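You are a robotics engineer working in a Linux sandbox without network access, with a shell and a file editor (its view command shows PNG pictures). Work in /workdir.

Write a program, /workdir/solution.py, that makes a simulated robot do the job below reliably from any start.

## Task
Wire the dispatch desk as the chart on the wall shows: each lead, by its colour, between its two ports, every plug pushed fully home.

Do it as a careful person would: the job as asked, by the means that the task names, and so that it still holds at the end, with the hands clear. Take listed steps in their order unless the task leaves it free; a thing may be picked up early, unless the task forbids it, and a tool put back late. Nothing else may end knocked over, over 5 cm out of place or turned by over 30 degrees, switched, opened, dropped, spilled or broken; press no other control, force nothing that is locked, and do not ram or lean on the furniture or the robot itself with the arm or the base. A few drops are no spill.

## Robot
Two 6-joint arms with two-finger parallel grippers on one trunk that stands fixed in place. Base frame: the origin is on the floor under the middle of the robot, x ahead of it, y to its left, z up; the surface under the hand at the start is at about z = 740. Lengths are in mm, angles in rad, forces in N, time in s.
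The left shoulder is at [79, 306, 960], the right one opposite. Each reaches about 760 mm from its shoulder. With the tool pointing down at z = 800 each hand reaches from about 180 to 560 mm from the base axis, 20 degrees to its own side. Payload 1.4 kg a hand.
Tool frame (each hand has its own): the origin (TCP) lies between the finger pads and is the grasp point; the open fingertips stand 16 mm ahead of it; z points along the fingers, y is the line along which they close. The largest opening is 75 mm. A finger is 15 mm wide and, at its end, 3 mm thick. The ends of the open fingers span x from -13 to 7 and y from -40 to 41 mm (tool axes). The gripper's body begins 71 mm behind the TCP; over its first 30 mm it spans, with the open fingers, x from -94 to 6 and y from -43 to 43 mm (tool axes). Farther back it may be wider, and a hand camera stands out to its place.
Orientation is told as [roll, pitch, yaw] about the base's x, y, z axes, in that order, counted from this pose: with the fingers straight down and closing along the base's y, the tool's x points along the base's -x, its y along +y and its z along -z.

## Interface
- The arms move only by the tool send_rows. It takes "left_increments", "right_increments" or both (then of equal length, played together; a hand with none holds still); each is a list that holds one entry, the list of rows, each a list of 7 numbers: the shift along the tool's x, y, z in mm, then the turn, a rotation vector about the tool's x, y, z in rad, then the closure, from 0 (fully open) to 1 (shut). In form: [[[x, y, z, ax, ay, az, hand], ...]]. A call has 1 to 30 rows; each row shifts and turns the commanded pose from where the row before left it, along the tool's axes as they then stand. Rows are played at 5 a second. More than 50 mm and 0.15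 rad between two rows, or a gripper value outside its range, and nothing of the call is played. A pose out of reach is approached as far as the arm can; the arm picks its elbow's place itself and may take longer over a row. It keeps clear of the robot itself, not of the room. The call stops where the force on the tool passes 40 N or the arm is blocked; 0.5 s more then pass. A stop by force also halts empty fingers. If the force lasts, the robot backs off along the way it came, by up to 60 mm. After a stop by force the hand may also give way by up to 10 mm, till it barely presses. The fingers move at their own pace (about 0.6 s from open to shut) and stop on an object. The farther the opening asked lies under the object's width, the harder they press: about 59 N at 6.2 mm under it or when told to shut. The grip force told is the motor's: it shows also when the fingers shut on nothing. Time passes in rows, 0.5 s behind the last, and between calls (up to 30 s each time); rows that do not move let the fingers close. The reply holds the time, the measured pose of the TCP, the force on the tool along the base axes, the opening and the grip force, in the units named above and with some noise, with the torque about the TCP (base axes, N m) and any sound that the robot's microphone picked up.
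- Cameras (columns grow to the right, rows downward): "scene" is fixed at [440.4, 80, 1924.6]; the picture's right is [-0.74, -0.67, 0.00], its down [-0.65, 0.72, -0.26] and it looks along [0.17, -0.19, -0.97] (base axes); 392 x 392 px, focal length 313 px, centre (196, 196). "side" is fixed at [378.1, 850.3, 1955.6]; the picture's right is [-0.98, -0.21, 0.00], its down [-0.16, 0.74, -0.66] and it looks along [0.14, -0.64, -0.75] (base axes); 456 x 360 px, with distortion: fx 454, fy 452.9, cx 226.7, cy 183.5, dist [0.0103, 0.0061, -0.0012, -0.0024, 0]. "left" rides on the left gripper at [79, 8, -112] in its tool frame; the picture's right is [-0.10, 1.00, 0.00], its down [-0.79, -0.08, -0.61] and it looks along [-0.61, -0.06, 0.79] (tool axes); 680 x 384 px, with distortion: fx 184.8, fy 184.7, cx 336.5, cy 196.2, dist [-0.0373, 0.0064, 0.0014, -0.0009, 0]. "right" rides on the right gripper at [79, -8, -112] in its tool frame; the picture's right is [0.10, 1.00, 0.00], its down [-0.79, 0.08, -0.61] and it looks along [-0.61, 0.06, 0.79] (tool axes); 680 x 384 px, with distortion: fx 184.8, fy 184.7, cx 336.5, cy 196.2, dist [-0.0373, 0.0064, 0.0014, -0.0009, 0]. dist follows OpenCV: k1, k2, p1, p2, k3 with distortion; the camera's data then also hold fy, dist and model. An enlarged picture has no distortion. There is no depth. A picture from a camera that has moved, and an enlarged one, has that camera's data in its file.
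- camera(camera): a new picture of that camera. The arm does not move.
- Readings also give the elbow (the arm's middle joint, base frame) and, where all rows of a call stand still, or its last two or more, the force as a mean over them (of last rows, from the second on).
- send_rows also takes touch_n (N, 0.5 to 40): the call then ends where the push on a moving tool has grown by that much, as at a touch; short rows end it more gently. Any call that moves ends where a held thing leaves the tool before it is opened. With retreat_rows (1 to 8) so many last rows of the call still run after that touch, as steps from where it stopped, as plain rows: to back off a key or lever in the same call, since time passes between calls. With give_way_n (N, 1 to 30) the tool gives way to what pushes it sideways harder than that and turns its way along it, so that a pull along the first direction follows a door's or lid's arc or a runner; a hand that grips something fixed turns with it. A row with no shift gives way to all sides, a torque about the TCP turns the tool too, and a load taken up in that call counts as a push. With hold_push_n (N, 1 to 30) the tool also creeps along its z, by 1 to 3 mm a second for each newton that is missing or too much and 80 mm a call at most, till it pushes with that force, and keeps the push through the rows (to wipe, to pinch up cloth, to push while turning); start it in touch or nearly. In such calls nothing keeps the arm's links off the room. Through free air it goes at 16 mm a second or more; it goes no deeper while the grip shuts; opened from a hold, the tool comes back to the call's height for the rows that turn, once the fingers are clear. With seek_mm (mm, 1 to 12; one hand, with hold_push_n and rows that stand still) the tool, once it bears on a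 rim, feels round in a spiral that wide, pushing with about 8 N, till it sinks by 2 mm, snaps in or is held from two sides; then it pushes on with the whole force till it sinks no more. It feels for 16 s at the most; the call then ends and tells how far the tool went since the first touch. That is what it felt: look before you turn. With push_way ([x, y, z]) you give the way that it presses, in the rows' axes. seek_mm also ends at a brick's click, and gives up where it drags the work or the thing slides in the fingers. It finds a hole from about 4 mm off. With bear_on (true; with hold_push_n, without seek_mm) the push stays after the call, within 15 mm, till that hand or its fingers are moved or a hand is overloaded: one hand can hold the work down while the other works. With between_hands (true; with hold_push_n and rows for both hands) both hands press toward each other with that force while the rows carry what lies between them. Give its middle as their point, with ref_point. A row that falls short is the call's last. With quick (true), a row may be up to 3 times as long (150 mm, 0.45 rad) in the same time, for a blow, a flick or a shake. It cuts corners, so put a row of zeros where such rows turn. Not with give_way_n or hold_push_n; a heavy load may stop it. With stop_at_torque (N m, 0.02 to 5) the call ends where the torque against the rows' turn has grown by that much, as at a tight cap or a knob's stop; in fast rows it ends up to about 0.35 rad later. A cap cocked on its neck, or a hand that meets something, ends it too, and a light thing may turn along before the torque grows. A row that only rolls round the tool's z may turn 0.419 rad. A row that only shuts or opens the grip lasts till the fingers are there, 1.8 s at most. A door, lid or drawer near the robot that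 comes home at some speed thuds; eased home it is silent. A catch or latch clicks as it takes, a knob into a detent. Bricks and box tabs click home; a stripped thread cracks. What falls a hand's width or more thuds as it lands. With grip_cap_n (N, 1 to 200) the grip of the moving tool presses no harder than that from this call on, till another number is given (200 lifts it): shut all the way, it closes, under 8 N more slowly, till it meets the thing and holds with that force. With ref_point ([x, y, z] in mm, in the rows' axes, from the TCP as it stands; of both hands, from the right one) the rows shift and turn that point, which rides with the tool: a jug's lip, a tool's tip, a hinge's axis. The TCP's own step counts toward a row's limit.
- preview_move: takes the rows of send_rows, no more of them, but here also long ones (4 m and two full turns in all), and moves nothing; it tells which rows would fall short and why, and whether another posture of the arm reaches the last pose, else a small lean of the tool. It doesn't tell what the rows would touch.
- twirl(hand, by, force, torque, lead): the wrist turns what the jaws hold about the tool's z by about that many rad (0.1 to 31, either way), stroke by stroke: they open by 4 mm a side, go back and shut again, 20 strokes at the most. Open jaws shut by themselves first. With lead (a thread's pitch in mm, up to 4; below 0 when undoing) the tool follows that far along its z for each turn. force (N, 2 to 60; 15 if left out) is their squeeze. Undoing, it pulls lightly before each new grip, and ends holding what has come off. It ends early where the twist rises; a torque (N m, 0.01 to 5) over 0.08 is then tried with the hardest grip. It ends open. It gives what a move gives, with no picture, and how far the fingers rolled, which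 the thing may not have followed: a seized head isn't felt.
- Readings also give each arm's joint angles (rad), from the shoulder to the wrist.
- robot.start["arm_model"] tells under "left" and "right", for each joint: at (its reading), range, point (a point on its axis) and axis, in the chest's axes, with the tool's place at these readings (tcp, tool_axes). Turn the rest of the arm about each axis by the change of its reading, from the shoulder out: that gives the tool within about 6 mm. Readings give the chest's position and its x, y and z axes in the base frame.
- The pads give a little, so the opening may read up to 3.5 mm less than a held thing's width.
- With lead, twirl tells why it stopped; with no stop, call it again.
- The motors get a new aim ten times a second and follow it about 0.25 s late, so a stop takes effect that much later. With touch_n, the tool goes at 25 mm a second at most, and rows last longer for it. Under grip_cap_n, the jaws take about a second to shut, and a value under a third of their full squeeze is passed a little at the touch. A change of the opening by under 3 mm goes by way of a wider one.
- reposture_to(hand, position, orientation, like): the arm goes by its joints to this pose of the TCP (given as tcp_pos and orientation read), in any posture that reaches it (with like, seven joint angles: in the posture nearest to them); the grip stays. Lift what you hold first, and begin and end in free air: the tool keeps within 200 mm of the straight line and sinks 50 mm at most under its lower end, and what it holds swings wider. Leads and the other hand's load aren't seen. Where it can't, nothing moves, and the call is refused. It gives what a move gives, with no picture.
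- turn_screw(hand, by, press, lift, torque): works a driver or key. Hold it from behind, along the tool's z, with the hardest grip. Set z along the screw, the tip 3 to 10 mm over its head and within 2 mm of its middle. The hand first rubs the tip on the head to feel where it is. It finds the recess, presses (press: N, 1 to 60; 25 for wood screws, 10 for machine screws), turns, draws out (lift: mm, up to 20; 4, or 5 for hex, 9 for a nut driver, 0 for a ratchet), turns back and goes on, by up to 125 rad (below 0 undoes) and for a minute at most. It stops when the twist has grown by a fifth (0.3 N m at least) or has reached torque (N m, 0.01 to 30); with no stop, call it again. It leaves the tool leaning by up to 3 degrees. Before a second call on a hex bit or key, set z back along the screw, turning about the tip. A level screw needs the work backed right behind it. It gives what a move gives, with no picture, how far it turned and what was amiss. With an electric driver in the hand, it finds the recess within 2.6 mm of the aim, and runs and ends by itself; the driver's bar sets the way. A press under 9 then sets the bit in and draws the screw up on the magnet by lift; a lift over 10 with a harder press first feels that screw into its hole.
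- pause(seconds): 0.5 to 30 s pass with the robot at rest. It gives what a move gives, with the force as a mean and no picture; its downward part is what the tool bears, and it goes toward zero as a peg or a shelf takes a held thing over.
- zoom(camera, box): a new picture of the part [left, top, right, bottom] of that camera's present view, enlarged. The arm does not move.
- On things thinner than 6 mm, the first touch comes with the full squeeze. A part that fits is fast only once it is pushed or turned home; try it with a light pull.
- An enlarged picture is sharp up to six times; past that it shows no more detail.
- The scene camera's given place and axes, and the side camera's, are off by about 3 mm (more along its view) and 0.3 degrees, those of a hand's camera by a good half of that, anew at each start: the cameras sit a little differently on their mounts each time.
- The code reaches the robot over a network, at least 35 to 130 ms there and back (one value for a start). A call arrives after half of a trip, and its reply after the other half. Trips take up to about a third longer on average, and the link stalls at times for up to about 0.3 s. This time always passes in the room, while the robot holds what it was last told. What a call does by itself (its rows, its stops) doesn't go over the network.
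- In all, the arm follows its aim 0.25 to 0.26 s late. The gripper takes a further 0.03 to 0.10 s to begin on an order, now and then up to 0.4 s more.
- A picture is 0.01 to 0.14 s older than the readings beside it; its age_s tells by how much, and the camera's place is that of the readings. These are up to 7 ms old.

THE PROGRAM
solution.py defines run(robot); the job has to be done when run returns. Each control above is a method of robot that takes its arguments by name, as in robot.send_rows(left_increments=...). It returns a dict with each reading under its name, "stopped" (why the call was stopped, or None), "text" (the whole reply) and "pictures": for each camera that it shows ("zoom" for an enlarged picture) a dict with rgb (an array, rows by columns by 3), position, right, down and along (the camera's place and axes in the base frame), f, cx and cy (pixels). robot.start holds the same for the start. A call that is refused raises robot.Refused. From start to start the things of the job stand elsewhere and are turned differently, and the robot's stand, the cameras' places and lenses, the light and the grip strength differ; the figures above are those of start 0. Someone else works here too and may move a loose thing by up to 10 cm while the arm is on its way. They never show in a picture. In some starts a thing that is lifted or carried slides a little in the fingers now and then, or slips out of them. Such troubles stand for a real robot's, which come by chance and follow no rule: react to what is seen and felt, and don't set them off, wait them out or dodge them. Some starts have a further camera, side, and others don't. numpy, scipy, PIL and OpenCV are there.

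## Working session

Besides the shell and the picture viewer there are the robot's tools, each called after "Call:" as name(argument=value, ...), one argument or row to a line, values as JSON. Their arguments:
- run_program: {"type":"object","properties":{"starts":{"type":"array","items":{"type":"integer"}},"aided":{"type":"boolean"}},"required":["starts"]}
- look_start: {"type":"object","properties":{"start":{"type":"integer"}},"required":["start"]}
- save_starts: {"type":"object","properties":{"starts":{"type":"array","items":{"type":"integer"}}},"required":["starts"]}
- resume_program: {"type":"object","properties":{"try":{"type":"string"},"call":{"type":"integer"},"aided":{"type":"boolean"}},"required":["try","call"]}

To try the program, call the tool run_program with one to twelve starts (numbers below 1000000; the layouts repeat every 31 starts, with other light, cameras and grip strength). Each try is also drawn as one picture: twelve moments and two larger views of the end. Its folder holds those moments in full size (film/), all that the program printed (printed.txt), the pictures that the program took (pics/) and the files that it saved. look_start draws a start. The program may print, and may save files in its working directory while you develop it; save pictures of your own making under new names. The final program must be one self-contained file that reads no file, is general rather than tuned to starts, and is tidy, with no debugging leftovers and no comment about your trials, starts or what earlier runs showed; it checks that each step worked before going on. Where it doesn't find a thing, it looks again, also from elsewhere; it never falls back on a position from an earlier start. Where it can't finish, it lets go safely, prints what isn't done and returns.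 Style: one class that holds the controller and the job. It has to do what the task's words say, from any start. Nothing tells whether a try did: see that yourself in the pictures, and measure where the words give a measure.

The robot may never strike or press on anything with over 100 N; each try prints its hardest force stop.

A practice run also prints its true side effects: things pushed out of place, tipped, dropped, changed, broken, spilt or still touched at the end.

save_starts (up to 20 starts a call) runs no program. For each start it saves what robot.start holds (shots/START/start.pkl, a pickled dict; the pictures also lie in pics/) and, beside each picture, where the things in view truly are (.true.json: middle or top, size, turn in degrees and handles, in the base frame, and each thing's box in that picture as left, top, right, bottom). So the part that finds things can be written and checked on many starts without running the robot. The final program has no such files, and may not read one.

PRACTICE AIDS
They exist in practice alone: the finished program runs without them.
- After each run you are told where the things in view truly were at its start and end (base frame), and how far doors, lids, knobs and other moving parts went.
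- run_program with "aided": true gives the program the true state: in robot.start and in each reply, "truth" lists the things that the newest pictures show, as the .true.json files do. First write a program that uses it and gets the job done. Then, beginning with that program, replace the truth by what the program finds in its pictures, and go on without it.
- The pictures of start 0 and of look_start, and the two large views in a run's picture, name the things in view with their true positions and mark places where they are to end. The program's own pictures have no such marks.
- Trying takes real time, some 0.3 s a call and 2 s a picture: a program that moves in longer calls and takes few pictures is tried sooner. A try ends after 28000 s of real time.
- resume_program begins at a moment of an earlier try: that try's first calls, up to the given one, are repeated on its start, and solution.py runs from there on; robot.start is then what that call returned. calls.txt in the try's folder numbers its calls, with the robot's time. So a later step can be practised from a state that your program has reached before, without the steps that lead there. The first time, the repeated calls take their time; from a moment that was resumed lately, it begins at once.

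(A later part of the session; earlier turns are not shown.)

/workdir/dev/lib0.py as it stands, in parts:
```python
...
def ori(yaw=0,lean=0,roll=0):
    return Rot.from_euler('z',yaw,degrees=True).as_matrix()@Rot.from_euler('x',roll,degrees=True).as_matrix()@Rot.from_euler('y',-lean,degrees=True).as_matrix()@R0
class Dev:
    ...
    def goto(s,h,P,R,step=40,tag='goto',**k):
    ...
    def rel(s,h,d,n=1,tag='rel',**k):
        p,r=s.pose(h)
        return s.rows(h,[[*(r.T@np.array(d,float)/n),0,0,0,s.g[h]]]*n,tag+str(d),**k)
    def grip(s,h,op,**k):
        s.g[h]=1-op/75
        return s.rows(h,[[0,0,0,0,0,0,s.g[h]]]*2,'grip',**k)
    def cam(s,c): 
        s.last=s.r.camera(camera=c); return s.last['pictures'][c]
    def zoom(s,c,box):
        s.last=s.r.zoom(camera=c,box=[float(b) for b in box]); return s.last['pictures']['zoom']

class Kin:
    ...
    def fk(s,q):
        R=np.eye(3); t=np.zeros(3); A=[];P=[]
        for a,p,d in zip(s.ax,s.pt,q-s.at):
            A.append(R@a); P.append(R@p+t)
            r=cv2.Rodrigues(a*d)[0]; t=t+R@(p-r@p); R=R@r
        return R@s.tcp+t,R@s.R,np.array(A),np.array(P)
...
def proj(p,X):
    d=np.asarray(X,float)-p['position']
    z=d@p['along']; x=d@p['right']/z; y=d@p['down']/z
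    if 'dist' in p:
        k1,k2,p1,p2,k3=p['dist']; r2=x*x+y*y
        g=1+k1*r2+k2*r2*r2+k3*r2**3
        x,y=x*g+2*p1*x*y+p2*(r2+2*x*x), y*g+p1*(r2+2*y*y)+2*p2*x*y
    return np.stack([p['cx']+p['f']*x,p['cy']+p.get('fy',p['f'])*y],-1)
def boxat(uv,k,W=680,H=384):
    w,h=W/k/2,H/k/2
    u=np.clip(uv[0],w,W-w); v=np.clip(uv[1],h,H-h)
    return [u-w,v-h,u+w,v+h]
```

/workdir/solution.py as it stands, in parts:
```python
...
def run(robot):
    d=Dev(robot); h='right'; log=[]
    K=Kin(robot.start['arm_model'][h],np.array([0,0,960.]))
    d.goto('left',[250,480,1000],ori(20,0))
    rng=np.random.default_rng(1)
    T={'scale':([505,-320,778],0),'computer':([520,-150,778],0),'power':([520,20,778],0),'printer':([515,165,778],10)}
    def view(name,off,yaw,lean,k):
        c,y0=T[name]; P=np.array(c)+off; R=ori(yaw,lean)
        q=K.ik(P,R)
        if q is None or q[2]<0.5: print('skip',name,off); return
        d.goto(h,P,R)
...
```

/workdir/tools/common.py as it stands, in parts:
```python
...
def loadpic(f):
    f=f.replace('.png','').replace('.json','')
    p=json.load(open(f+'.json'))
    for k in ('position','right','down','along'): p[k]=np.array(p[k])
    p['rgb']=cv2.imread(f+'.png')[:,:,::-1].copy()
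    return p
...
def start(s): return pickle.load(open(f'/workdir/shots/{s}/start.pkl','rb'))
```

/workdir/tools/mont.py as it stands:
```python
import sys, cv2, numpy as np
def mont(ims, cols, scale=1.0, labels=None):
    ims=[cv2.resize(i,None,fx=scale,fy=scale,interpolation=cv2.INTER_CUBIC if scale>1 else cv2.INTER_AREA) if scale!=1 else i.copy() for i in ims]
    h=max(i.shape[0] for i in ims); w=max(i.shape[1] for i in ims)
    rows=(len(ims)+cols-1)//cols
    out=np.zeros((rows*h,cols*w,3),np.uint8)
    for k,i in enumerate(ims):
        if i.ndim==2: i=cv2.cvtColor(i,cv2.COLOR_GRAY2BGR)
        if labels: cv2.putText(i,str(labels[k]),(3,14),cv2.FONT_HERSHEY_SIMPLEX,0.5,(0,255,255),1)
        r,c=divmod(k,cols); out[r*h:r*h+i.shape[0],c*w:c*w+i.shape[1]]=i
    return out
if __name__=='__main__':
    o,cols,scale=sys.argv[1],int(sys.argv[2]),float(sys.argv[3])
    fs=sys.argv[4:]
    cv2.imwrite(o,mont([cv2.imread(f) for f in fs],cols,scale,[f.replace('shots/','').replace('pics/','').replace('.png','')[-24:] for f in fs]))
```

View /workdir/view/a.png

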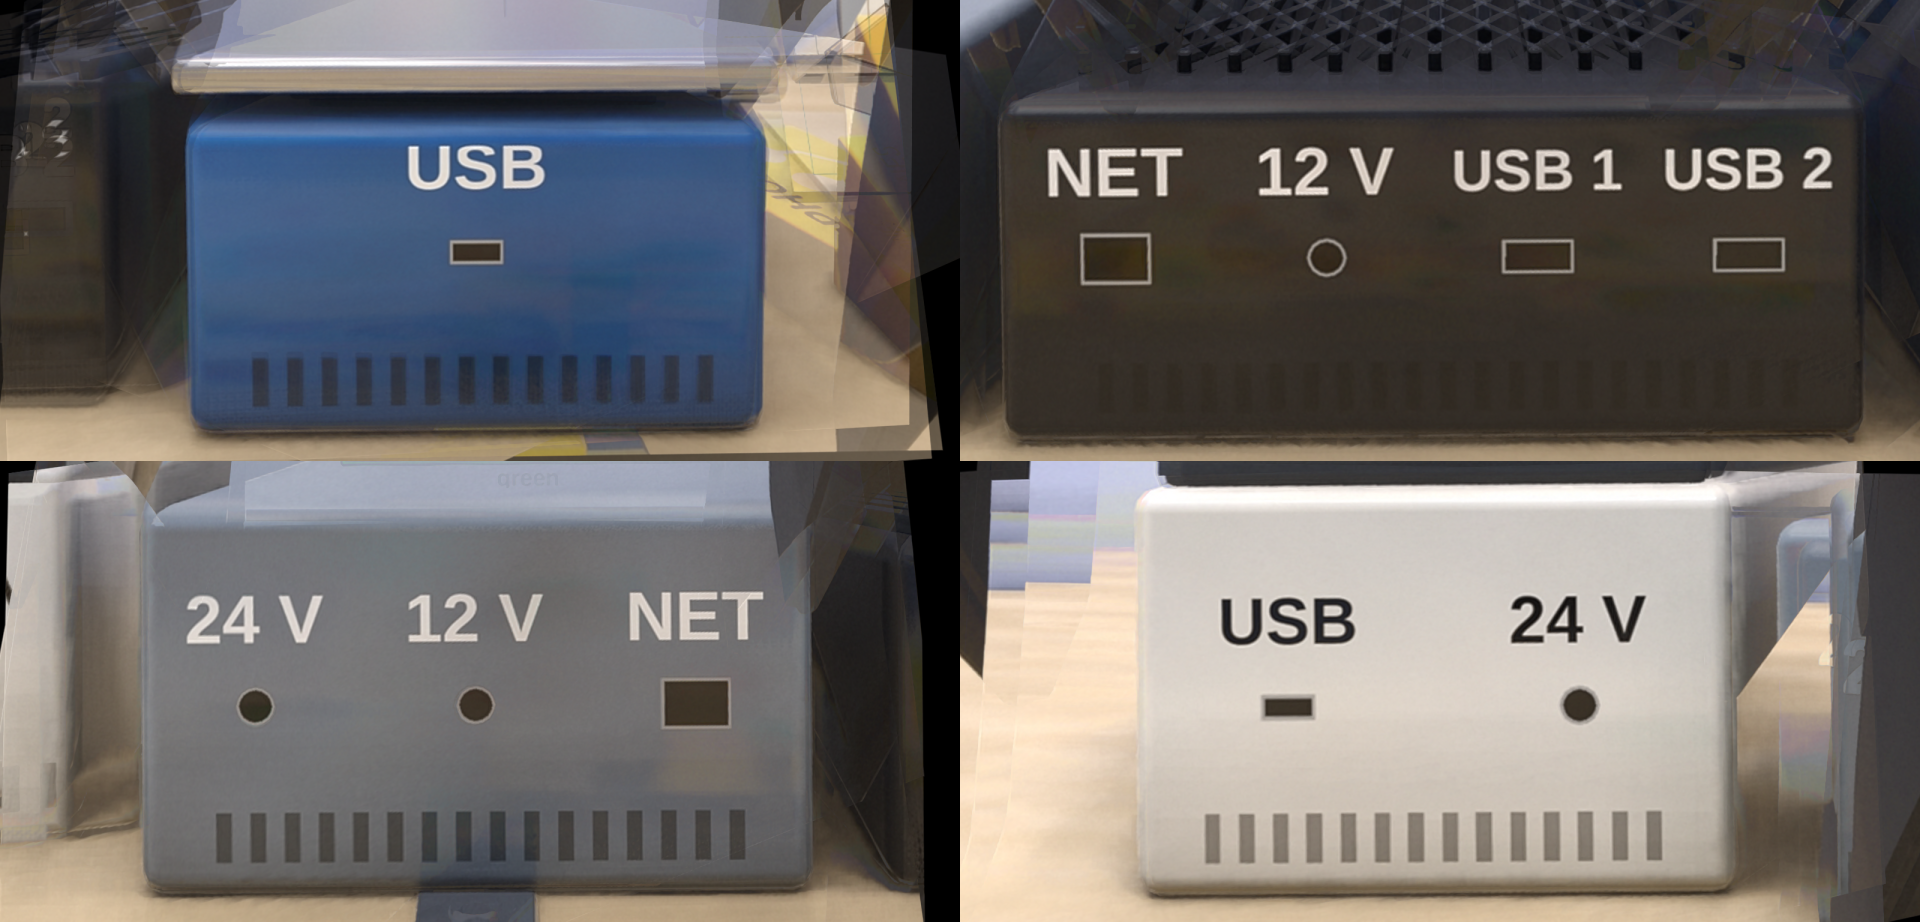

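```bash
cd /workdir; cat > tools/t4.py <<'E'
from common import *
from scipy import ndimage as ni
T=pickle.load(open('dev/tex.pkl','rb')); S=8
def comps(g,x0,x1,z0,z1,sign,fill=False,amin=200,fr=0.5):
    r0,r1,c0,c1=int((90-z1)*S),int((90-z0)*S),int((x0+100)*S),int((x1+100)*S)
    a=cv2.GaussianBlur(g,(0,0),0.7)[r0:r1,c0:c1]*sign
    bg=cv2.blur(cv2.morphologyEx(cv2.GaussianBlur(a,(0,0),2),cv2.MORPH_OPEN,np.ones((1,45) if not fill else (1,151))),(15,15)) if fill!='m' else np.median(a)
    a=a-bg; top=np.percentile(a,99.5)
    m=a>top*fr
    if fill: m=ni.binary_fill_holes(m)
    L,n=ni.label(m); out=[]
    for i in range(1,n+1):
        r,c=np.nonzero(L==i)
        if len(r)<amin: continue
        x=(c+c0)/S-100; z=90-(r+r0)/S
        out.append((x.mean(),z.mean(),x.std()*12**.5,z.std()*12**.5,x.min(),x.max(),z.min(),z.max()))
    return np.array(sorted(out))
for n,W,sg in (('scale',52,1),('computer',86,1),('power',65,1),('printer',55,-1)):
    im=T[n].astype(np.float32); g=im[...,:2].mean(2)
    print(n)
    if n!='computer':
        v=comps(im[...,2],-W,W,3,20,-1,fr=0.45); k=np.arange(len(v))
        print(' vents',len(v),np.polyfit(k,v[:,0],1),'slope',np.polyfit(v[:,0],v[:,1],1)*[57.3,1],v[:,2:4].mean(0)); print(np.diff(v[:,0]))
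    if n in('scale','computer'): print(' ports outer\n',comps(g,-W,W,28,46,1,True)[:,:4])
    if n!='computer': print(' ports inner\n',comps(im[...,2],-W,W,28,46,-1,'m')[:,:4])
    print(' glyphs\n',comps(g,-W,W,47,65 if n!='scale' else 61,sg))
E
python3 tools/t4.py
```

```text
scale
 vents 14 [  7.128 -45.627] slope [ 0.494 10.863] [3.145 9.78 ]
[7.194 7.187 7.152 7.163 7.155 7.128 7.12  7.11  7.126 7.127 7.086 7.055 7.057]
 ports outer
 [[-0.769 37.51  11.084  5.096]]
 ports inner
 [[-0.792 37.517  9.762  3.479]]
 glyphs
 [[-10.709  55.107  10.431   8.867 -14.875  -6.5    50.75   59.625]
 [ -0.854  55.499   8.328   8.872  -5.125   3.125  50.75   59.5  ]
 [  5.758  53.717   1.844   2.665   4.875   6.75   52.125  55.25 ]
 [  8.721  58.115   9.659   3.052   4.875  12.75   56.375  59.5  ]
 [ 12.179  53.683   1.959   3.16   10.875  13.25   51.75   55.375]]
computer
 ports outer
 [[-67.605  36.062  14.658  10.73 ]
 [-23.646  36.36    7.004   6.809]
 [ 20.302  36.645  14.957   7.038]
 [ 64.325  36.956  15.004   7.058]]
 glyphs
 [[-77.32   54.052  10.143   9.458 -81.625 -73.     49.125  59.   ]
 [-70.23   56.219   1.949   2.553 -71.125 -69.125  54.625  57.75 ]
 [-70.17   52.074   1.963   2.682 -71.125 -69.125  50.5    53.75 ]
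 [-58.003  53.301   2.087   8.046 -59.    -57.     49.25   57.375]
 [-34.731  55.51    3.569   8.025 -37.625 -33.375  50.875  59.125]
 [-26.719  55.683   5.883   8.223 -30.125 -23.625  50.75   59.25 ]
 [-14.297  54.725   7.907   9.307 -18.75   -9.875  49.625  59.125]
 [  6.68   54.371   8.864   8.404   3.125  10.25   50.375  58.625]
 [ 15.098  54.611   6.672   8.861  11.5    18.5    50.375  58.75 ]
 [ 20.786  56.564   1.511   2.784  20.125  21.625  55.125  58.5  ]
 [ 20.827  52.971   1.491   2.248  20.125  21.625  51.625  54.25 ]
 [ 25.916  56.593   1.563   2.575  25.     26.75   55.375  58.25 ]
 [ 26.37   52.891   1.629   2.717  25.25   27.25   51.375  54.25 ]
 [ 34.683  54.639   3.731   9.093  32.125  37.625  50.75   58.875]
 [ 50.681  54.631   8.852   8.484  47.     54.25   50.5    59.   ]
 [ 59.069  54.901   6.697   8.93   55.5    62.5    50.625  59.125]
 [ 64.757  54.968   1.517   7.347  64.     65.625  51.     58.875]
 [ 69.73   57.061   2.306   3.116  67.375  70.75   55.5    58.75 ]
 [ 70.34   53.188   1.659   2.752  69.25   71.25   51.625  54.625]
 [ 78.712  55.401   5.134   9.031  75.875  81.25   51.     59.25 ]]
power
 vents 16 [  7.126 -53.345] slope [ 0.36  11.865] [ 3.185 10.283]
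[7.164 7.134 7.118 7.106 7.163 7.108 7.146 7.097 7.09  7.131 7.159 7.151 7.1   7.116 7.149]
 ports inner
 [[-46.835  38.906   5.697   5.554]
 [ -0.922  39.229   5.744   5.603]
 [ 45.005  39.578  13.11    9.148]]
 glyphs
 [[-57.6    58.316   5.853   8.323 -60.875 -54.625  53.25   61.875]
 [-49.469  58.603   5.649   6.147 -53.375 -47.375  54.5    61.875]
 [-48.203  53.143   1.765   1.927 -49.125 -47.25   52.25   54.125]
 [-37.376  57.433   7.842   9.417 -41.875 -33.     52.25   62.   ]
 [-11.893  58.481   3.505   8.166 -14.75  -10.5    53.875  62.125]
 [ -3.964  58.658   5.954   8.475  -7.25   -0.875  52.75   62.25 ]
 [  8.463  57.765   7.862   9.391   4.     12.875  52.625  62.25 ]
 [ 35.435  57.719  10.075   9.495  31.25   39.625  52.75   62.625]
 [ 42.526  59.932   1.98    2.684  41.625  43.625  58.25   61.625]
 [ 42.558  55.769   2.      2.781  41.625  43.625  54.     57.5  ]
 [ 54.695  56.969   2.012   8.307  53.625  55.75   52.875  61.375]]
printer
 vents 14 [  7.069 -47.4  ] slope [ 0.407 11.69 ] [ 3.214 10.276]
[7.168 7.042 6.989 7.143 7.075 6.981 7.134 6.996 7.178 6.985 7.    7.217 7.116]
 ports inner
 [[-31.622  38.701   9.88    3.758]
 [ 29.058  39.169   5.945   5.792]]
 glyphs
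 [[-41.353  56.461  10.162   9.404 -45.5   -37.25   51.875  61.25 ]
 [-31.742  56.68    7.726   9.919 -35.75  -27.875  52.     61.375]
 [-25.317  58.835   1.707   2.425 -26.125 -24.375  57.375  60.375]
 [-25.276  54.875   1.706   2.874 -26.125 -24.375  53.125  56.5  ]
 [-19.504  58.963   1.789   2.625 -20.5   -18.5    57.625  60.5  ]
 [-19.003  54.826   1.898   3.263 -20.25  -17.875  53.     56.5  ]
 [ 18.235  58.27    5.778   8.321  15.     21.25   53.375  61.875]
 [ 26.282  58.606   5.428   6.022  22.625  28.25   55.25   61.75 ]
 [ 27.555  53.247   1.607   1.904  26.75   28.375  52.375  54.25 ]
 [ 38.305  57.49    7.801   9.221  33.875  42.625  52.375  61.875]]
```

```bash
cd /workdir; cat > tools/t5.py <<'E'
from common import *
T=pickle.load(open('dev/tex.pkl','rb')); S=8
ADV=dict(U=72.2,S=66.7,B=72.2,N=72.2,E=66.7,T=61.1,V=66.7,**{'1':55.6,'2':55.6,'4':55.6,' ':27.8})
def crop(n,port,sc,ang):
    i,j=np.meshgrid(np.arange(1000),np.arange(400)); x=(i-500)/25; z=26-j/25; a=np.radians(ang)
    X=port[0]+(x*np.cos(a)-z*np.sin(a))/sc; Z=port[1]+(x*np.sin(a)+z*np.cos(a))/sc
    return cv2.remap(T[n].astype(np.float32)[...,:2].mean(2),np.float32((X+100)*S),np.float32((90-Z)*S),cv2.INTER_CUBIC)
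for text,a in (('USB',-crop('printer',(-31.62,38.7),0.989,0.43)),('24 V',crop('power',(-46.835,38.906),0.98,0.41)),('12 V',crop('power',(-.922,39.229),0.98,0.41)),('NET',crop('power',(45,39.578),0.98,0.41)),('USB 1',crop('computer',(20.3,36.645),0.978,0.39)),('USB 2',crop('computer',(64.325,36.956),0.978,0.39))):
    a=cv2.GaussianBlur(a,(0,0),1.5); m=(a>(np.median(a)+np.percentile(a,96))/2).astype(np.uint8)
    cs,hi=cv2.findContours(m,cv2.RETR_CCOMP,cv2.CHAIN_APPROX_NONE)
    cs=sorted([c for c in cs if len(c)>100],key=lambda c:c[:,0,0].min())
    pen=np.cumsum([0]+[ADV[c] for c in text]); pen-=pen[-1]/2
    print(text,[( (c[:,0,0].min()-500)/25,(c[:,0,0].max()-500)/25,round(26-c[:,0,1].max()/25,2),round(26-c[:,0,1].min()/25,2)) for c in cs].__repr__().replace('np.float64',''))
    if ' ' in text and text[0]=='U': continue
    for c in cs:
        p=cv2.approxPolyDP(c,4.5,True)[:,0].astype(float)
        x=(p[:,0]-500)/25/0.14; z=(26-p[:,1]/25-13.1)/0.14
        k=np.searchsorted(pen,x.mean())-1
        print('  ',text[k],' '.join('%d,%d'%(round(u-pen[k]),round(v)) for u,v in zip(x,z)))
E
python3 tools/t5.py
```

```text
USB [((-13.56), (-5.44), (13.0), (22.4)), ((-4.04), (3.88), (13.0), (22.56)), ((5.48), (13.72), (13.16), (22.4)), ((7.36), (11.88), (14.52), (17.36)), ((7.36), (11.32), (18.68), (21.0))]
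   U 66,66 53,65 53,21 47,12 41,9 30,10 24,16 22,24 22,65 9,65 9,19 12,11 18,4 33,-1 45,0 56,4 62,10 67,23
   S 20,66 13,62 8,56 7,47 9,40 18,33 43,26 48,21 48,16 44,11 38,9 24,10 15,18 5,17 5,13 12,4 20,1 38,-1 49,2 54,5 60,12 61,22 58,29 49,36 24,43 21,46 20,51 25,57 36,58 43,55 47,50 58,51 58,56 53,63 46,66 32,68
   B 7,66 6,2 44,1 52,2 59,6 64,16 64,25 59,31 52,36 60,46 61,53 58,59 53,63 45,66
   B 19,28 23,30 46,29 51,24 51,17 48,12 42,10 21,10 19,12
   B 19,54 22,56 41,56 46,53 47,46 45,42 40,40 22,40 19,42
24 V [((-13.88), (-7.16), (13.0), (22.64)), ((-6.48), (0.92), (13.0), (22.52)), ((-4.8), (-2.08), (16.36), (20.32)), ((5.0), (13.8), (13.0), (22.56))]
   2 16,66 7,58 5,52 6,49 17,48 21,56 30,58 35,54 37,48 32,40 7,15 4,9 4,0 51,0 51,10 21,11 23,15 47,38 50,46 48,59 42,65 36,68 23,68
   4 31,67 2,26 1,16 3,14 30,14 32,12 32,0 43,-1 45,2 45,12 47,14 53,14 54,22 46,23 45,25 45,66
   4 32,52 32,24 14,24 14,27
   V 1,67 0,64 24,0 38,0 62,67 50,67 48,66 31,14 14,66
12 V [((-13.6), (-7.08), (13.0), (22.52)), ((-6.28), (0.4), (13.0), (22.68)), ((4.92), (13.72), (13.0), (22.52))]
   1 23,67 7,56 7,48 9,47 21,54 23,54 23,11 19,9 7,9 6,1 8,-1 51,0 52,1 51,9 40,9 37,11 37,66
   2 13,65 6,59 3,52 4,49 15,48 20,56 28,58 34,54 35,47 31,40 7,17 2,8 2,0 49,0 49,10 19,11 47,40 49,51 46,59 40,65 33,68 20,68
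   V 0,67 -1,65 24,-1 37,0 62,66 50,67 48,66 30,14 14,65 11,67
NET [((-13.4), (-5.04), (13.0), (22.68)), ((-3.28), (4.72), (13.0), (22.68)), ((5.4), (13.76), (12.96), (22.68))]
   N 5,68 5,0 16,-1 17,1 17,49 18,50 46,0 63,0 63,68 52,68 51,67 51,19 50,18 22,67
   E 5,68 5,0 60,-1 62,8 60,10 20,10 19,23 21,29 56,30 55,40 20,40 19,56 21,58 58,58 59,68
   T 1,68 1,58 23,57 23,0 37,0 37,56 58,57 59,67
USB 1 [((-16.76), (-9.6), (13.36), (21.64)), ((-8.56), (-1.56), (13.36), (21.8)), ((-0.2), (7.04), (13.52), (21.64)), ((1.48), (5.36), (14.8), (17.0)), ((1.52), (4.92), (18.28), (20.36)), ((11.56), (17.16), (13.48), (21.68))]
USB 2 [((-16.8), (-9.68), (13.28), (21.64)), ((-8.6), (-1.6), (13.28), (21.76)), ((-0.28), (6.96), (13.48), (21.6)), ((1.44), (5.28), (14.8), (16.96)), ((1.48), (4.84), (18.28), (20.32)), ((11.2), (16.92), (13.44), (21.76))]
```

```bash
cd /workdir; mkdir -p src; cat > src/a_geom.py <<'E'
"""Wires the dispatch desk: finds each plug, carries it to its port and pushes it home."""

from functools import lru_cache
from types import SimpleNamespace as Record

import cv2
import numpy as np
from scipy import ndimage
from scipy.spatial.transform import Rotation

DESK = 740.0
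HANDS = ("left", "right")
UP = np.array([0.0, 0.0, 1.0])
TOOL_DOWN = np.diag([-1.0, 1.0, -1.0])


# ------------------------------------------------------------------------------ poses and cameras

def pose(rotation=None, place=(0, 0, 0)):
    """A rigid pose as a 4 x 4 matrix."""
    result = np.eye(4)
    if rotation is not None:
        result[:3, :3] = rotation
    result[:3, 3] = place
    return result


def inverse(frame):
    return pose(frame[:3, :3].T, -frame[:3, :3].T @ frame[:3, 3])


def apply(frame, points):
    return np.asarray(points, float) @ frame[:3, :3].T + frame[:3, 3]


def turn(vector):
    return cv2.Rodrigues(np.asarray(vector, float))[0]


def turn_vector(rotation):
    return Rotation.from_matrix(rotation).as_rotvec()


def about(axis, degrees):
    return turn(np.eye(3)["xyz".index(axis)] * np.radians(degrees))


def wrap(degrees):
    return (degrees + 180.0) % 360.0 - 180.0


def heading(frame):
    """The direction of a frame's x axis seen from above, in degrees."""
    return np.degrees(np.arctan2(frame[1, 0], frame[0, 0]))


def flat(x, y, yaw, z=DESK):
    return pose(about("z", yaw), (x, y, z))


def shifted(frame, shift):
    return pose(frame[:3, :3], frame[:3, 3] + shift)


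def nudged(frame, twist):
    """The frame shifted and turned about its own origin, both along the outer axes."""
    return pose(turn(twist[3:]) @ frame[:3, :3], frame[:3, 3] + twist[:3])


def twist_between(start, goal):
    return np.r_[goal[:3, 3] - start[:3, 3], turn_vector(goal[:3, :3] @ start[:3, :3].T)]


def spread(millimetres, degrees):
    """Standard deviations of a twist."""
    return np.r_[np.ones(3) * millimetres, np.ones(3) * np.radians(degrees)]


def camera_pose(picture):
    axes = np.column_stack([picture["right"], picture["down"], picture["along"]])
    return pose(Rotation.from_matrix(axes).as_matrix(), picture["position"])


def project(picture, points):
    """Pixel coordinates (array indices) of points given in the camera's frame."""
    depth = np.maximum(points[..., 2], 1.0)
    x, y = points[..., 0] / depth, points[..., 1] / depth
    if "dist" in picture:
        k1, k2, p1, p2, k3 = picture["dist"]
        r2 = np.minimum(x * x + y * y, 9.0)
        gain = 1 + r2 * (k1 + r2 * (k2 + r2 * k3))
        x, y = (x * gain + 2 * p1 * x * y + p2 * (r2 + 2 * x * x),
                y * gain + p1 * (r2 + 2 * y * y) + 2 * p2 * x * y)
    return np.stack([picture["cx"] - 0.5 + picture["f"] * x,
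                     picture["cy"] - 0.5 + picture.get("fy", picture["f"]) * y], -1)


def in_picture(picture, pixels, margin=1.0):
    rows, columns = picture["rgb"].shape[:2]
    return ((pixels >= margin) & (pixels <= np.array([columns, rows]) - 1 - margin)).all(-1)


def sample(image, pixels, interpolation=cv2.INTER_LINEAR):
    """The image's values at a two-dimensional array of pixel coordinates."""
    pixels = np.clip(pixels, -9, 9999).astype(np.float32)
    return cv2.remap(image, pixels[..., 0], pixels[..., 1], interpolation,
                     borderMode=cv2.BORDER_REPLICATE)


def blur(image, sigma):
    return cv2.GaussianBlur(image, (0, 0), sigma)


def solve(residual, start, steps, rounds=6, robust=0):
    """Gauss-Newton; the first `robust` residuals count less where they are large.

    Returns the solution and its information matrix.
    """
    x = np.array(start, float)
    for _ in range(rounds):
        error = residual(x)
        slopes = np.column_stack([(residual(x + step) - error) / step.sum()
                                  for step in np.diag(steps)])
        weight = np.ones(len(error))
        weight[:robust] = 1 / (1 + (error[:robust] / 2) ** 2)
        information = slopes.T @ (weight[:, None] * slopes)
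        x -= np.linalg.solve(information, slopes.T @ (weight * error))
    return x, information
E
cat > src/b_faces.py <<'E'


# ----------------------------------------------------------------------------- the devices' fronts
# A device's frame lies on the desk under the middle of its front, with x pointing into the device.
# A port is (label, distance to the right of the middle, kind of plug). Greys are those of the
# front, its lettering and its vents.

DEVICES = {
    "printer": Record(size=(180, 125, 136), level=38.0, vents=14, vent_from=-47.0,
                      greys=(222, 35, 150), ports=(("USB", -31.0, "usb_c"), ("24 V", 29.0, "barrel"))),
    "power": Record(size=(110, 140, 78), level=38.0, vents=16, vent_from=-52.5,
                    greys=(118, 210, 78), ports=(("24 V", -46.0, "barrel"), ("12 V", -1.0, "barrel"),
                                                 ("NET", 44.0, "net"))),
    "computer": Record(size=(150, 180, 72), level=38.0, vents=0, vent_from=0.0,
                       greys=(50, 210, 50), ports=(("NET", -65.5, "net"), ("12 V", -22.5, "barrel"),
                                                   ("USB 1", 20.5, "usb_a"), ("USB 2", 63.5, "usb_a"))),
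    "scale": Record(size=(160, 126, 79), level=38.0, vents=14, vent_from=-45.0,
                    greys=(85, 210, 55), ports=(("USB", -1.0, "usb_c"),)),
}
HOLES = {"usb_a": (13.3, 5.5), "usb_c": (9.6, 3.6), "net": (12.8, 9.0), "barrel": (6.5, 6.5)}
LABEL_WIDTHS = {"USB": 27.3, "24 V": 27.7, "12 V": 27.3, "NET": 27.2, "USB 1": 33.9, "USB 2": 33.7}
LABEL_RISE, VENT_DROP, VENT_PITCH = 17.8, 27.0, 7.0
GLYPHS = {  # the advance and the outlines of each letter, in hundredths of the type size
    " ": (27.8,),
    "U": (72.2, "66,67 53,67 53,21 47,12 41,9 30,10 24,16 22,24 22,67 9,67 9,19 12,11 18,4 33,-1 "
                "45,0 56,4 62,10 67,23"),
    "S": (66.7, "20,66 13,62 8,56 7,47 9,40 18,33 43,26 48,21 48,16 44,11 38,9 24,10 15,18 5,17 "
                "5,13 12,4 20,1 38,-1 49,2 54,5 60,12 61,22 58,29 49,36 24,43 21,46 20,51 25,57 "
                "36,58 43,55 47,50 58,51 58,56 53,63 46,66 32,68"),
    "B": (72.2, "6,67 6,0 44,0 52,2 59,6 64,16 64,25 59,31 52,36 60,44 61,53 58,60 53,64 45,67",
          "19,30 46,29 51,24 51,17 48,12 42,10 19,10", "19,56 41,56 46,53 47,46 45,42 40,40 19,40"),
    "N": (72.2, "5,68 5,0 17,0 17,51 46,0 63,0 63,68 51,68 51,17 22,68"),
    "E": (66.7, "5,68 5,0 61,0 61,10 19,10 19,29 56,29 56,40 19,40 19,58 59,58 59,68"),
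    "T": (61.1, "1,68 1,57 23,57 23,0 37,0 37,57 59,57 59,68"),
    "V": (66.7, "-1,67 24,0 38,0 62,67 48,67 31,14 14,67"),
    "1": (55.6, "23,67 7,56 7,46 23,55 23,9 6,9 6,0 52,0 52,9 37,9 37,67"),
    "2": (55.6, "14,65 6,58 4,49 16,48 20,56 29,58 34,54 36,47 31,40 7,16 3,9 3,0 50,0 50,10 "
                "19,10 23,16 47,39 50,49 47,59 41,65 34,68 21,68"),
    "4": (55.6, "31,67 2,25 2,14 32,14 32,0 45,0 45,14 54,14 54,23 45,23 45,67", "32,53 32,23 12,23"),
}
SHEET = (-110.0, 85.0, 220, 100)  # left, top, width and height of a front's drawing


def label_outlines(text):
    """For each letter of a label its outlines in mm, the label being centred on the origin."""
    letters, pen = [], 0.0
    for letter in text:
        advance, *outlines = GLYPHS[letter]
        if outlines:
            letters.append([np.array([point.split(",") for point in outline.split()], float)
                            + (pen, -33.5) for outline in outlines])
        pen += advance
    left, right = letters[0][0][:, 0].min(), letters[-1][0][:, 0].max()
    size = LABEL_WIDTHS[text] / (right - left)
    return [[(outline - ((left + right) / 2, 0)) * size for outline in letter] for letter in letters]


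def box_outline(x, z, width, height):
    return np.array([[-1, -1], [1, -1], [1, 1], [-1, 1]]) * (width / 2, height / 2) + (x, z)


@lru_cache(maxsize=None)
def front_drawing(name, density):
    """A grey drawing of a device's front, and its marks as rows (right, up, half sizes)."""
    device, fine = DEVICES[name], 12
    ground, ink, vent = device.greys
    sheet = np.full((SHEET[3] * fine, SHEET[2] * fine), ground, np.uint8)
    marks = []

    def draw(outlines, grey):
        cv2.fillPoly(sheet, [np.int32(np.round(((outline - SHEET[:2]) * (fine, -fine) - 0.5) * 16))
                             for outline in outlines], grey, shift=4)

    def mark(outline, margin):
        low, high = outline.min(0), outline.max(0)
        marks.append([*(low + high) / 2, *((high - low) / 2 + margin)])

    angles = np.linspace(0, 2 * np.pi, 33)
    circle = np.column_stack([np.cos(angles), np.sin(angles)]) / 2
    for label, x, kind in device.ports:
        for letter in label_outlines(label):
            letter = [outline + (x, device.level + LABEL_RISE) for outline in letter]
            draw(letter, ink)
            mark(letter[0], 1.2)
        for rim, grey in ((1.3, 180), (0.0, 50)):
            size = np.add(HOLES[kind], rim)
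            hole = (circle * size + (x, device.level) if kind == "barrel"
                    else box_outline(x, device.level, *size))
            draw([hole], grey)
        mark(hole, 2.2)
    for index in range(device.vents):
        slot = box_outline(device.vent_from + VENT_PITCH * index, device.level - VENT_DROP, 3.1, 10.1)
        draw([slot], vent)
        mark(slot, 2.0)
    size = (round(SHEET[2] * density), round(SHEET[3] * density))
    return cv2.resize(sheet.astype(np.float32), size, interpolation=cv2.INTER_AREA), np.array(marks)


def on_front(right, up):
    """Points of a front in the device's frame."""
    return np.stack([np.zeros_like(right), -right, up], -1)


def front_view(picture, device_in_camera, density, margin=0):
    """The picture laid flat on a device's front, to match its drawing, and where that is valid."""
    right, up = np.meshgrid(
        SHEET[0] - margin + (np.arange(round((SHEET[2] + 2 * margin) * density)) + 0.5) / density,
        SHEET[1] + margin - (np.arange(round((SHEET[3] + 2 * margin) * density)) + 0.5) / density)
    pixels = project(picture, apply(device_in_camera, on_front(right, up)))
    grey = picture["rgb"].astype(np.float32).mean(2)
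    return sample(grey, pixels, cv2.INTER_CUBIC), in_picture(picture, pixels)


def pixel_size(picture, device_in_camera):
    """How many mm of a front one pixel covers, across and up."""
    pixels = project(picture, apply(device_in_camera, [[0, 0, 40], [0, 1, 40], [0, 0, 41]]))
    return 1 / np.maximum(np.linalg.norm(pixels[1:] - pixels[0], axis=1), 1e-3)


def find_front(picture, name, device_in_camera, reach):
    """Searches for a front within `reach` mm of a guess; returns a score and a better guess."""
    density = 1.0
    drawing, marks = front_drawing(name, density)
    low = ((marks[:, :2] - marks[:, 2:]).min(0) - 3 - SHEET[:2]) * (1, -1)
    high = ((marks[:, :2] + marks[:, 2:]).max(0) + 2 - SHEET[:2]) * (1, -1)
    left, right, top, bottom = int(low[0]), int(high[0]), int(high[1]), int(low[1])

    def detail(image):
        return np.tanh((blur(image, 1.0) - blur(image, 3.0)) / 8)

    wanted = detail(drawing)[top:bottom, left:right]
    best = (-1.0, device_in_camera)
    middle = pose(None, (0, 0, 38))
    for roll in (-6, -4, -2, 0, 2, 4, 6):
        for distance in (0.92, 0.96, 1.0, 1.04, 1.08):
            guess = device_in_camera @ middle @ pose(about("x", roll))
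            guess = pose(guess[:3, :3], guess[:3, 3] * distance) @ inverse(middle)
            seen = detail(front_view(picture, guess, density, reach)[0])
            scores = cv2.matchTemplate(seen[top:bottom + 2 * reach, left:right + 2 * reach], wanted,
                                       cv2.TM_CCOEFF_NORMED)
            _, score, _, (column, row) = cv2.minMaxLoc(scores)
            if score > best[0]:
                best = (score, guess @ pose(None, (0, reach - column, reach - row)))
    return best


def peak_offset(before, at, after):
    return 0.5 * (before - after) / np.minimum(before - 2 * at + after, -1e-9)


def match_marks(picture, name, device_in_camera, reach=3.0):
    """Finds a front's marks near where a pose puts them.

    Returns their places in the device's frame, their pixels and the pixels' uncertainty.
    """
    coarse = pixel_size(picture, device_in_camera)
    density = 4 if coarse.min() < 0.5 else 2
    drawing, marks = front_drawing(name, density)
    seen, valid = front_view(picture, device_in_camera, density)
    soft = np.hypot(np.minimum(coarse, 3.0) * density * 0.8, 0.8)
    drawing, seen = cv2.GaussianBlur(drawing, (0, 0), soft[0], sigmaY=soft[1]), blur(seen, 0.8)
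    span = int(np.ceil(reach * density))
    found = []
    for right, up, half_width, half_height in marks:
        left, stop = np.int32((right - SHEET[0] + np.array([-1, 1]) * half_width) * density + 0.5)
        top, bottom = np.int32((SHEET[1] - up + np.array([-1, 1]) * half_height) * density + 0.5)
        if not valid[top:bottom, left:stop].all():
            continue
        patch = drawing[top:bottom, left:stop]
        window = seen[top - span:bottom + span, left - span:stop + span]
        scores = cv2.matchTemplate(window, patch, cv2.TM_CCOEFF_NORMED)
        _, score, _, (column, row) = cv2.minMaxLoc(scores)
        contrast = window[row:row + patch.shape[0], column:column + patch.shape[1]].std() / patch.std()
        if score > 0.85 and contrast > 0.25 and 0 < column < 2 * span and 0 < row < 2 * span:
            across = column - span + peak_offset(*scores[row, column - 1:column + 2])
            down = row - span + peak_offset(*scores[row - 1:row + 2, column])
            found.append([right, up, right + across / density, up - down / density, score])
    found = np.reshape(found, (-1, 5))
    pixels = project(picture, apply(device_in_camera, on_front(found[:, 2], found[:, 3])))
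    doubt = np.hypot(0.15, 0.07 / coarse.mean()) * (1 + 12 * (1 - found[:, 4]))
    return on_front(found[:, 0], found[:, 1]), pixels, doubt
E
cat > tools/t6.py <<'E'
from common import *
exec(open('src/a_geom.py').read()); exec(open('src/b_faces.py').read())
import time
log=pickle.load(open('runs/005_start0/log.pkl','rb'))
D={'scale':flat(505,-318.6,-1),'computer':flat(520,-150,0),'power':flat(520,20,0),'printer':flat(617-90*np.cos(.192),195-90*np.sin(.192),11)}
def fitface(p,n,T):
    for reach in (3,3,1.5):
        X,uv,sd=match_marks(p,n,T,reach)
        if len(X)<6: return None
        f=lambda x: np.r_[((project(p,apply(nudged(T,x),X))-uv)/sd[:,None]).ravel(),x/spread(20,8)]
        x,_=solve(f,np.zeros(6),spread(.01,.01),8,2*len(X)); T=nudged(T,x)
    return T,X,uv,sd
out=[]
for i,(n,st,p) in enumerate(log):
    if 'dist' in p: continue
    t=time.time(); sc,T=find_front(p,n,inverse(camera_pose(p))@D[n],30); t1=time.time()-t
    r=fitface(p,n,T)
    if r is None: print(i,n,sc,'fail'); continue
    T,X,uv,sd=r; e=project(p,apply(T,X))-uv
    print(i,n,round(sc,2),len(X),'rms %.2f'%e.std(),'t %.2f %.2f'%(t1,time.time()-t-t1),twist_between(camera_pose(p),D[n]@inverse(T))/spread(1,1))
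    out.append((i,n,T,X,uv,sd))
pickle.dump(out,open('dev/fit.pkl','wb'))
E
python3 tools/t6.py
```

```text
1 scale 0.58 16 rms 0.37 t 0.54 0.24 [-2.979  2.963  1.238  3.393 -2.468 -1.879]
3 scale 0.6 17 rms 0.33 t 0.61 0.17 [-2.198  2.707  5.855  3.531 -1.722 -0.822]
5 scale 0.51 16 rms 0.24 t 0.60 0.19 [-2.659  2.322 -0.036  3.339 -4.041 -0.896]
7 scale 0.44 15 rms 0.28 t 0.57 0.24 [-5.983  3.16  -2.25   3.59  -3.027 -1.399]
9 scale 0.52 14 rms 0.27 t 0.60 0.26 [-9.07  -0.908 -1.516  2.547 -2.668 -2.49 ]
11 scale 0.64 18 rms 0.41 t 0.59 0.23 [ 0.174  3.68   3.191  4.376 -2.896 -1.999]
13 scale 0.56 18 rms 0.17 t 0.58 0.25 [-2.572  4.326  0.77   3.304 -2.911 -1.751]
15 scale 0.63 18 rms 0.22 t 0.55 0.15 [-4.78   2.782 -2.624  3.019 -3.037 -2.853]
17 computer 0.74 18 rms 0.31 t 0.38 0.15 [-4.259  4.856  0.586  4.379 -1.38  -1.64 ]
19 computer 0.73 18 rms 0.32 t 0.38 0.14 [-3.214  3.593  4.518  4.65  -0.86  -0.692]
21 computer 0.75 17 rms 0.31 t 0.37 0.13 [-1.473  5.734  8.075  4.853 -0.663 -1.317]
23 computer 0.62 16 rms 0.31 t 0.30 0.12 [-4.436  4.958  8.809  4.538  0.962 -1.158]
25 computer 0.78 18 rms 0.30 t 0.30 0.12 [-11.198   3.511  -3.365   3.162  -2.558  -2.225]
27 computer 0.76 18 rms 0.25 t 0.35 0.14 [-3.151  4.979 -0.335  4.933 -2.171 -2.37 ]
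29 computer 0.73 17 rms 0.31 t 0.39 0.16 [-2.623  6.255 13.188  4.722  1.227 -1.539]
31 computer 0.84 18 rms 0.29 t 0.40 0.15 [-6.359  6.894 -3.236  3.848 -1.987 -2.661]
33 power 0.66 26 rms 0.26 t 0.41 0.19 [-4.412  1.919 -0.277  4.319 -0.042 -2.435]
35 power 0.69 24 rms 0.31 t 0.39 0.16 [-3.894  1.33   1.162  4.76   0.072 -1.351]
37 power 0.65 23 rms 0.31 t 0.37 0.19 [-3.835  6.532  1.634  4.85  -0.118 -2.598]
39 power 0.62 22 rms 0.30 t 0.44 0.16 [-5.196  5.274  2.304  4.342  1.212 -2.209]
41 power 0.79 24 rms 0.32 t 0.40 0.16 [-9.66  -0.228 -1.312  3.699 -0.28  -1.994]
43 power 0.74 26 rms 0.27 t 0.39 0.14 [-6.157  8.107  1.719  4.401  0.901 -2.914]
45 power 0.65 28 rms 0.29 t 0.41 0.17 [-5.668  4.359 -2.355  3.759 -0.266 -3.12 ]
47 printer 0.79 22 rms 0.22 t 0.40 0.15 [-7.496  3.071 -1.715  4.015  0.806 -1.09 ]
49 printer 0.82 22 rms 0.21 t 0.41 0.14 [-8.593  3.389 -3.444  4.531  0.893 -0.5  ]
51 printer 0.8 22 rms 0.18 t 0.39 0.15 [-8.954  3.713 -9.521  4.74   0.119 -1.311]
53 printer 0.84 22 rms 0.19 t 0.41 0.15 [-6.813  2.931 -1.179  3.663  0.932 -1.32 ]
55 printer 0.81 22 rms 0.20 t 0.42 0.16 [-8.613  2.169 -7.956  4.741  0.265 -0.963]
```

```bash
cd /workdir; cat > tools/t7.py <<'E'
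from common import *
exec(open('src/a_geom.py').read()); exec(open('src/b_faces.py').read())
from scipy.optimize import least_squares
log=pickle.load(open('runs/005_start0/log.pkl','rb'))
D={'scale':flat(507,-318.6,-1),'computer':flat(520,-150,0),'power':flat(520,20,0),'printer':flat(617-90*np.cos(.192),195-90*np.sin(.192),11)}
fit=pickle.load(open('dev/fit.pkl','rb'))
obs=[];C=[]
for k,(i,n,T,X,uv,sd) in enumerate(fit):
    C.append(D[n]@inverse(T)); obs.append((k,i,n,X,uv,sd))
    p=log[i-1][2]
    for m in D:
        G=inverse(C[-1])@D[m]
        if not in_picture(p,project(p,G[:3,3]),20) or pixel_size(p,G).max()>2.2: continue
        if m!=n: sc,G=find_front(p,m,G,10)
        ok=True
        for reach in (3,2):
            X,uv,sd=match_marks(p,m,G,reach)
            if len(X)<6: ok=False;break
            f=lambda x: np.r_[((project(p,apply(nudged(G,x),X))-uv)/sd[:,None]).ravel(),x/spread(10,3)]
            x,_=solve(f,np.zeros(6),spread(.01,.01),8,2*len(X)); G=nudged(G,x)
        if ok: obs.append((k,i-1,m,X,uv,sd))
print(len(obs))
pickle.dump((obs,C,D),open('dev/obs.pkl','wb'))
E
python3 tools/t7.py
cat > tools/t8.py <<'E'
from common import *
exec(open('src/a_geom.py').read()); exec(open('src/b_faces.py').read()); exec(open('dev/lib0.py').read())
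log=pickle.load(open('runs/005_start0/log.pkl','rb'))
obs,C,D=pickle.load(open('dev/obs.pkl','rb'))
names=list(D); N=len(C)
marks={n:front_drawing(n,4)[1] for n in names}
def grp(n,X):
    px=np.array([p[1] for p in DEVICES[n].ports]); j=np.abs(-X[:,1:2]-px).argmin(1)
    return np.where(X[:,2]<20,8,np.where(X[:,2]>45,4+j,j))
G=[grp(o[2],o[3]) for o in obs]
K=Kin(start(0)['arm_model']['right'],np.array([0,0,960.]))
idx={o[0]:o[1]|1 for o in obs}
B=[];Cr=[]
for k in range(N):
    st,p=log[idx[k]][1:]; q=np.array(st['right_joint angles'])[[0,1,3,4,5,6]]; c=camera_pose(p); Cr.append(c)
    t,R,A,P=K.fk(q); J=np.r_[np.cross(A,c[:3,3]-P).T,A.T]
    ms=[((P[1]+P[2])/2,1.2,1),((P[2]+P[3])/2,0.9,2),(P[4],0.5,3),(t+R@[-40,0,-110],1.0,5)]
    tau=np.array([sum(m*9.81e-3*np.cross(x-P[j],[0,0,-1])@A[j] for x,m,l in ms if l>=j) for j in range(6)])
    Rt=np.zeros((6,6)); Rt[:3,:3]=R; Rt[3:,3:]=R
    B.append(np.c_[J*np.radians(1),J*tau*np.radians(1),Rt*spread(1,1)])
B=np.array(B); pri=np.r_[np.ones(6)*3,np.ones(6)*.5,1.5,1.5,1.5,.2,.2,.2]
def unpack(x):
    return x[:6*N].reshape(N,6),x[6*N:6*N+16].reshape(4,4),x[6*N+16:6*N+16+72].reshape(4,9,2),x[6*N+88:6*N+92],x[6*N+92:6*N+97],x[6*N+97:]
def res(x,det=False):
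    tw,dv,off,vp,g,kin=unpack(x); r=[]
    Ci=[inverse(nudged(C[k],tw[k]*spread(1,1))) for k in range(N)]
    Dn=[nudged(D[n],np.r_[dv[j,:3],0,0,np.radians(dv[j,3])]) for j,n in enumerate(names)]
    for (k,i,n,X,uv,sd),gr in zip(obs,G):
        j=names.index(n); Y=X.copy(); Y[:,1]-=off[j,gr,0]; Y[:,2]+=off[j,gr,1]; Y[gr==8,1]*=1+vp[j]/100; Y*=1+g[4]/100
        p=log[i][2]
        r.append(((project(p,apply(Ci[k]@Dn[j],Y))+(g[:2] if 'dist' in p else g[2:4])-uv)/sd[:,None]).ravel())
    e=np.array([twist_between(nudged(Cr[k],B[k]@kin),inverse(Ci[k]))/spread(1,1) for k in range(N)])
    if det: return e,np.concatenate(r)
    return np.r_[np.concatenate(r),(e/[1.5,1.5,1.5,.4,.4,.4]).ravel(),(dv/np.array([[3,3,3,1],[.01,.01,3,.01],[3,3,3,1],[3,3,3,1]])).ravel(),off.ravel()/0.4,vp/1,g/[1,1,1,1,2],kin/pri]
n=6*N+97+18; nr=sum(2*len(o[3]) for o in obs)
x,H=solve(res,np.zeros(n),np.ones(n)*0.01,5,nr); sd=np.sqrt(np.diag(np.linalg.inv(H)))
tw,dv,off,vp,g,kin=unpack(x)
print('dv',dv,'vp',vp,'g',g,unpack(sd)[4],'kin',kin,unpack(sd)[5],sep='\n')
for j,nm in enumerate(names): print(nm,off[j].T)
e,r=res(x,True); print(e.std(0),r.std()); print(e)
E
python3 tools/t8.py
```

```text
96
dv
[[-1.82  2.16  1.18  0.01]
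 [ 0.    0.    1.31 -0.  ]
 [ 0.06  2.56  1.31 -0.06]
 [ 0.54 -4.57  1.34 -0.17]]
vp
[0.15 0.   0.2  0.34]
g
[ 0.08 -0.08  0.26 -0.32 -1.61]
[0.07 0.06 0.29 0.26 0.19]
kin
[-0.36 -3.11  0.84 -3.39 -2.13  2.96  0.    0.19  0.29  0.36  0.04  0.    1.32 -2.    0.74 -0.02 -0.08  0.09]
[0.11 0.45 0.63 0.35 0.17 0.22 0.5  0.04 0.14 0.28 0.42 0.5  0.84 0.74 0.99 0.13 0.14 0.19]
scale [[ 0.    0.    0.    0.    0.03  0.    0.    0.   -0.07]
 [ 0.01  0.    0.    0.   -0.05  0.    0.    0.    0.06]]
computer [[-0.28 -0.19 -0.05  0.03 -0.14 -0.2   0.16  0.12  0.  ]
 [ 0.09  0.04  0.05  0.04  0.02 -0.05 -0.08 -0.09  0.  ]]
power [[-0.15 -0.02  0.12  0.   -0.21  0.05  0.37  0.   -0.21]
 [ 0.04  0.02  0.05  0.    0.02 -0.01  0.02  0.   -0.12]]
printer [[-0.18  0.07  0.    0.    0.07  0.01  0.    0.    0.11]
 [ 0.06  0.03  0.    0.    0.11 -0.01  0.    0.   -0.16]]
[1.02 1.   0.8  0.25 0.2  0.12] 0.5561493025945131
[[ 0.79 -0.78  0.97  0.14 -0.25  0.06]
 [-0.63 -0.72  0.13  0.17 -0.16  0.12]
 [ 0.28 -0.79 -0.42  0.34 -0.12  0.17]
 [-0.53 -0.55 -0.29  0.03  0.09 -0.19]
 [-1.25 -1.22  0.3   0.28 -0.18 -0.13]
 [ 1.9  -1.19  1.02  0.37 -0.06 -0.04]
 [ 1.45 -0.4   0.49  0.21  0.05  0.12]
 [ 1.11 -1.35  0.21  0.26 -0.29 -0.09]
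 [ 0.27  0.45  0.24  0.1  -0.28  0.2 ]
 [ 0.25 -0.49  0.7  -0.01  0.03  0.05]
 [ 1.24 -0.05 -1.09 -0.06  0.12  0.03]
 [-0.07  0.86 -0.14 -0.42  0.21 -0.07]
 [-0.77  0.53  0.49 -0.24 -0.33 -0.11]
 [ 0.24 -1.97 -1.18  0.33 -0.3  -0.24]
 [ 0.68  2.09 -0.39 -0.41  0.33  0.19]
 [-0.54  1.4  -1.41  0.15 -0.44  0.  ]
 [-0.68 -1.61  1.13  0.28 -0.1  -0.07]
 [ 0.1  -1.13  1.32  0.13  0.02 -0.01]
 [ 0.06 -0.66 -0.75 -0.05  0.24 -0.07]
 [-0.14  0.43 -0.63 -0.18 -0.05 -0.15]
 [-0.8   1.12  0.84 -0.3  -0.14 -0.07]
 [-0.11  0.46 -1.05 -0.22  0.29  0.03]
 [-2.75 -1.06 -1.29  0.27 -0.23 -0.14]
 [-1.79  0.43  1.19 -0.09 -0.32 -0.13]
 [-1.98 -0.21  0.08  0.02 -0.09  0.2 ]
 [-0.07 -1.21 -0.42 -0.07  0.1  -0.08]
 [-0.57  1.12 -0.49 -0.64  0.11 -0.  ]
 [-0.9  -1.34 -0.86  0.03 -0.01  0.01]]
```

```bash
cd /workdir; cat dev/lib0.py > solution.py; cat >> solution.py <<'E'
import pickle
def run(robot):
    d=Dev(robot); h='right'; log=[]; pics=[]
    orig=d.rows
    def rows(hh,rs,tag='',**k):
        rs=list(rs)+[[0,0,0,0,0,0,d.g[hh]]]*min(4,30-len(rs))
        st=orig(hh,rs,tag,**k)
        if hh==h: log.append((tag,rs,st))
        return st
    d.rows=rows
    d.goto('left',[250,480,1000],ori(20,0))
    rng=np.random.default_rng(1)
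    for c in ([460,-406,745],[475,-327,746],[385,-379,746],[311,-201,745]):
        d.goto(h,[c[0]+(20 if c[0]>400 else 60),c[1],860 if c[0]>400 else 800],ori(0,0)); p=d.cam(h); pics.append((c,d.st,d.zoom(h,boxat(proj(p,c),6))))
    d.grip(h,0)
    d.goto(h,[440,-5,790],ori(0,38))
    for i in range(40):
        s=rng.choice([0.3,1,3])
        d.rows(h,[[*rng.normal(0,1.5*s,3),*rng.normal(0,0.005*s,3),1]]*2,'free')
    d.goto(h,[490,-5,790],ori(0,38)); d.goto(h,[490,-5,790],ori(0,38))
    for i in range(16):
        d.rel(h,[4,0,0],tag='push')
        if np.linalg.norm(d.st['right_wrist_force'])>22: break
    for ax in (3,4,5):
        for sg in (1,1,-1,-1,-1,-1,1,1):
            r=[0,0,0,0,0,0,1]; r[ax]=sg*0.02; d.rows(h,[r],'rot')
    for v in ([0,4,0],[0,0,4]):
        for sg in (1,1,-1,-1,-1,-1,1,1): d.rel(h,np.array(v)*sg,tag='lat')
    for j in range(i+3): d.rel(h,[-4,0,0],tag='back')
    d.rel(h,[30,0,0],6,tag='touch',touch_n=4)
    d.rel(h,[0,0,0],tag='still')
    d.rel(h,[-30,0,0],tag='back')
    d.goto(h,[410,-300,790],ori(-60,38)); d.goto(h,[410,-300,765],ori(-60,38))
    for i in range(10): d.rel(h,[0,0,-3],tag='down')
    for i in range(10): d.rel(h,[0,0,3],tag='up')
    pickle.dump((log,pics),open('log.pkl','wb'))
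E
```

```text
(no output)
```

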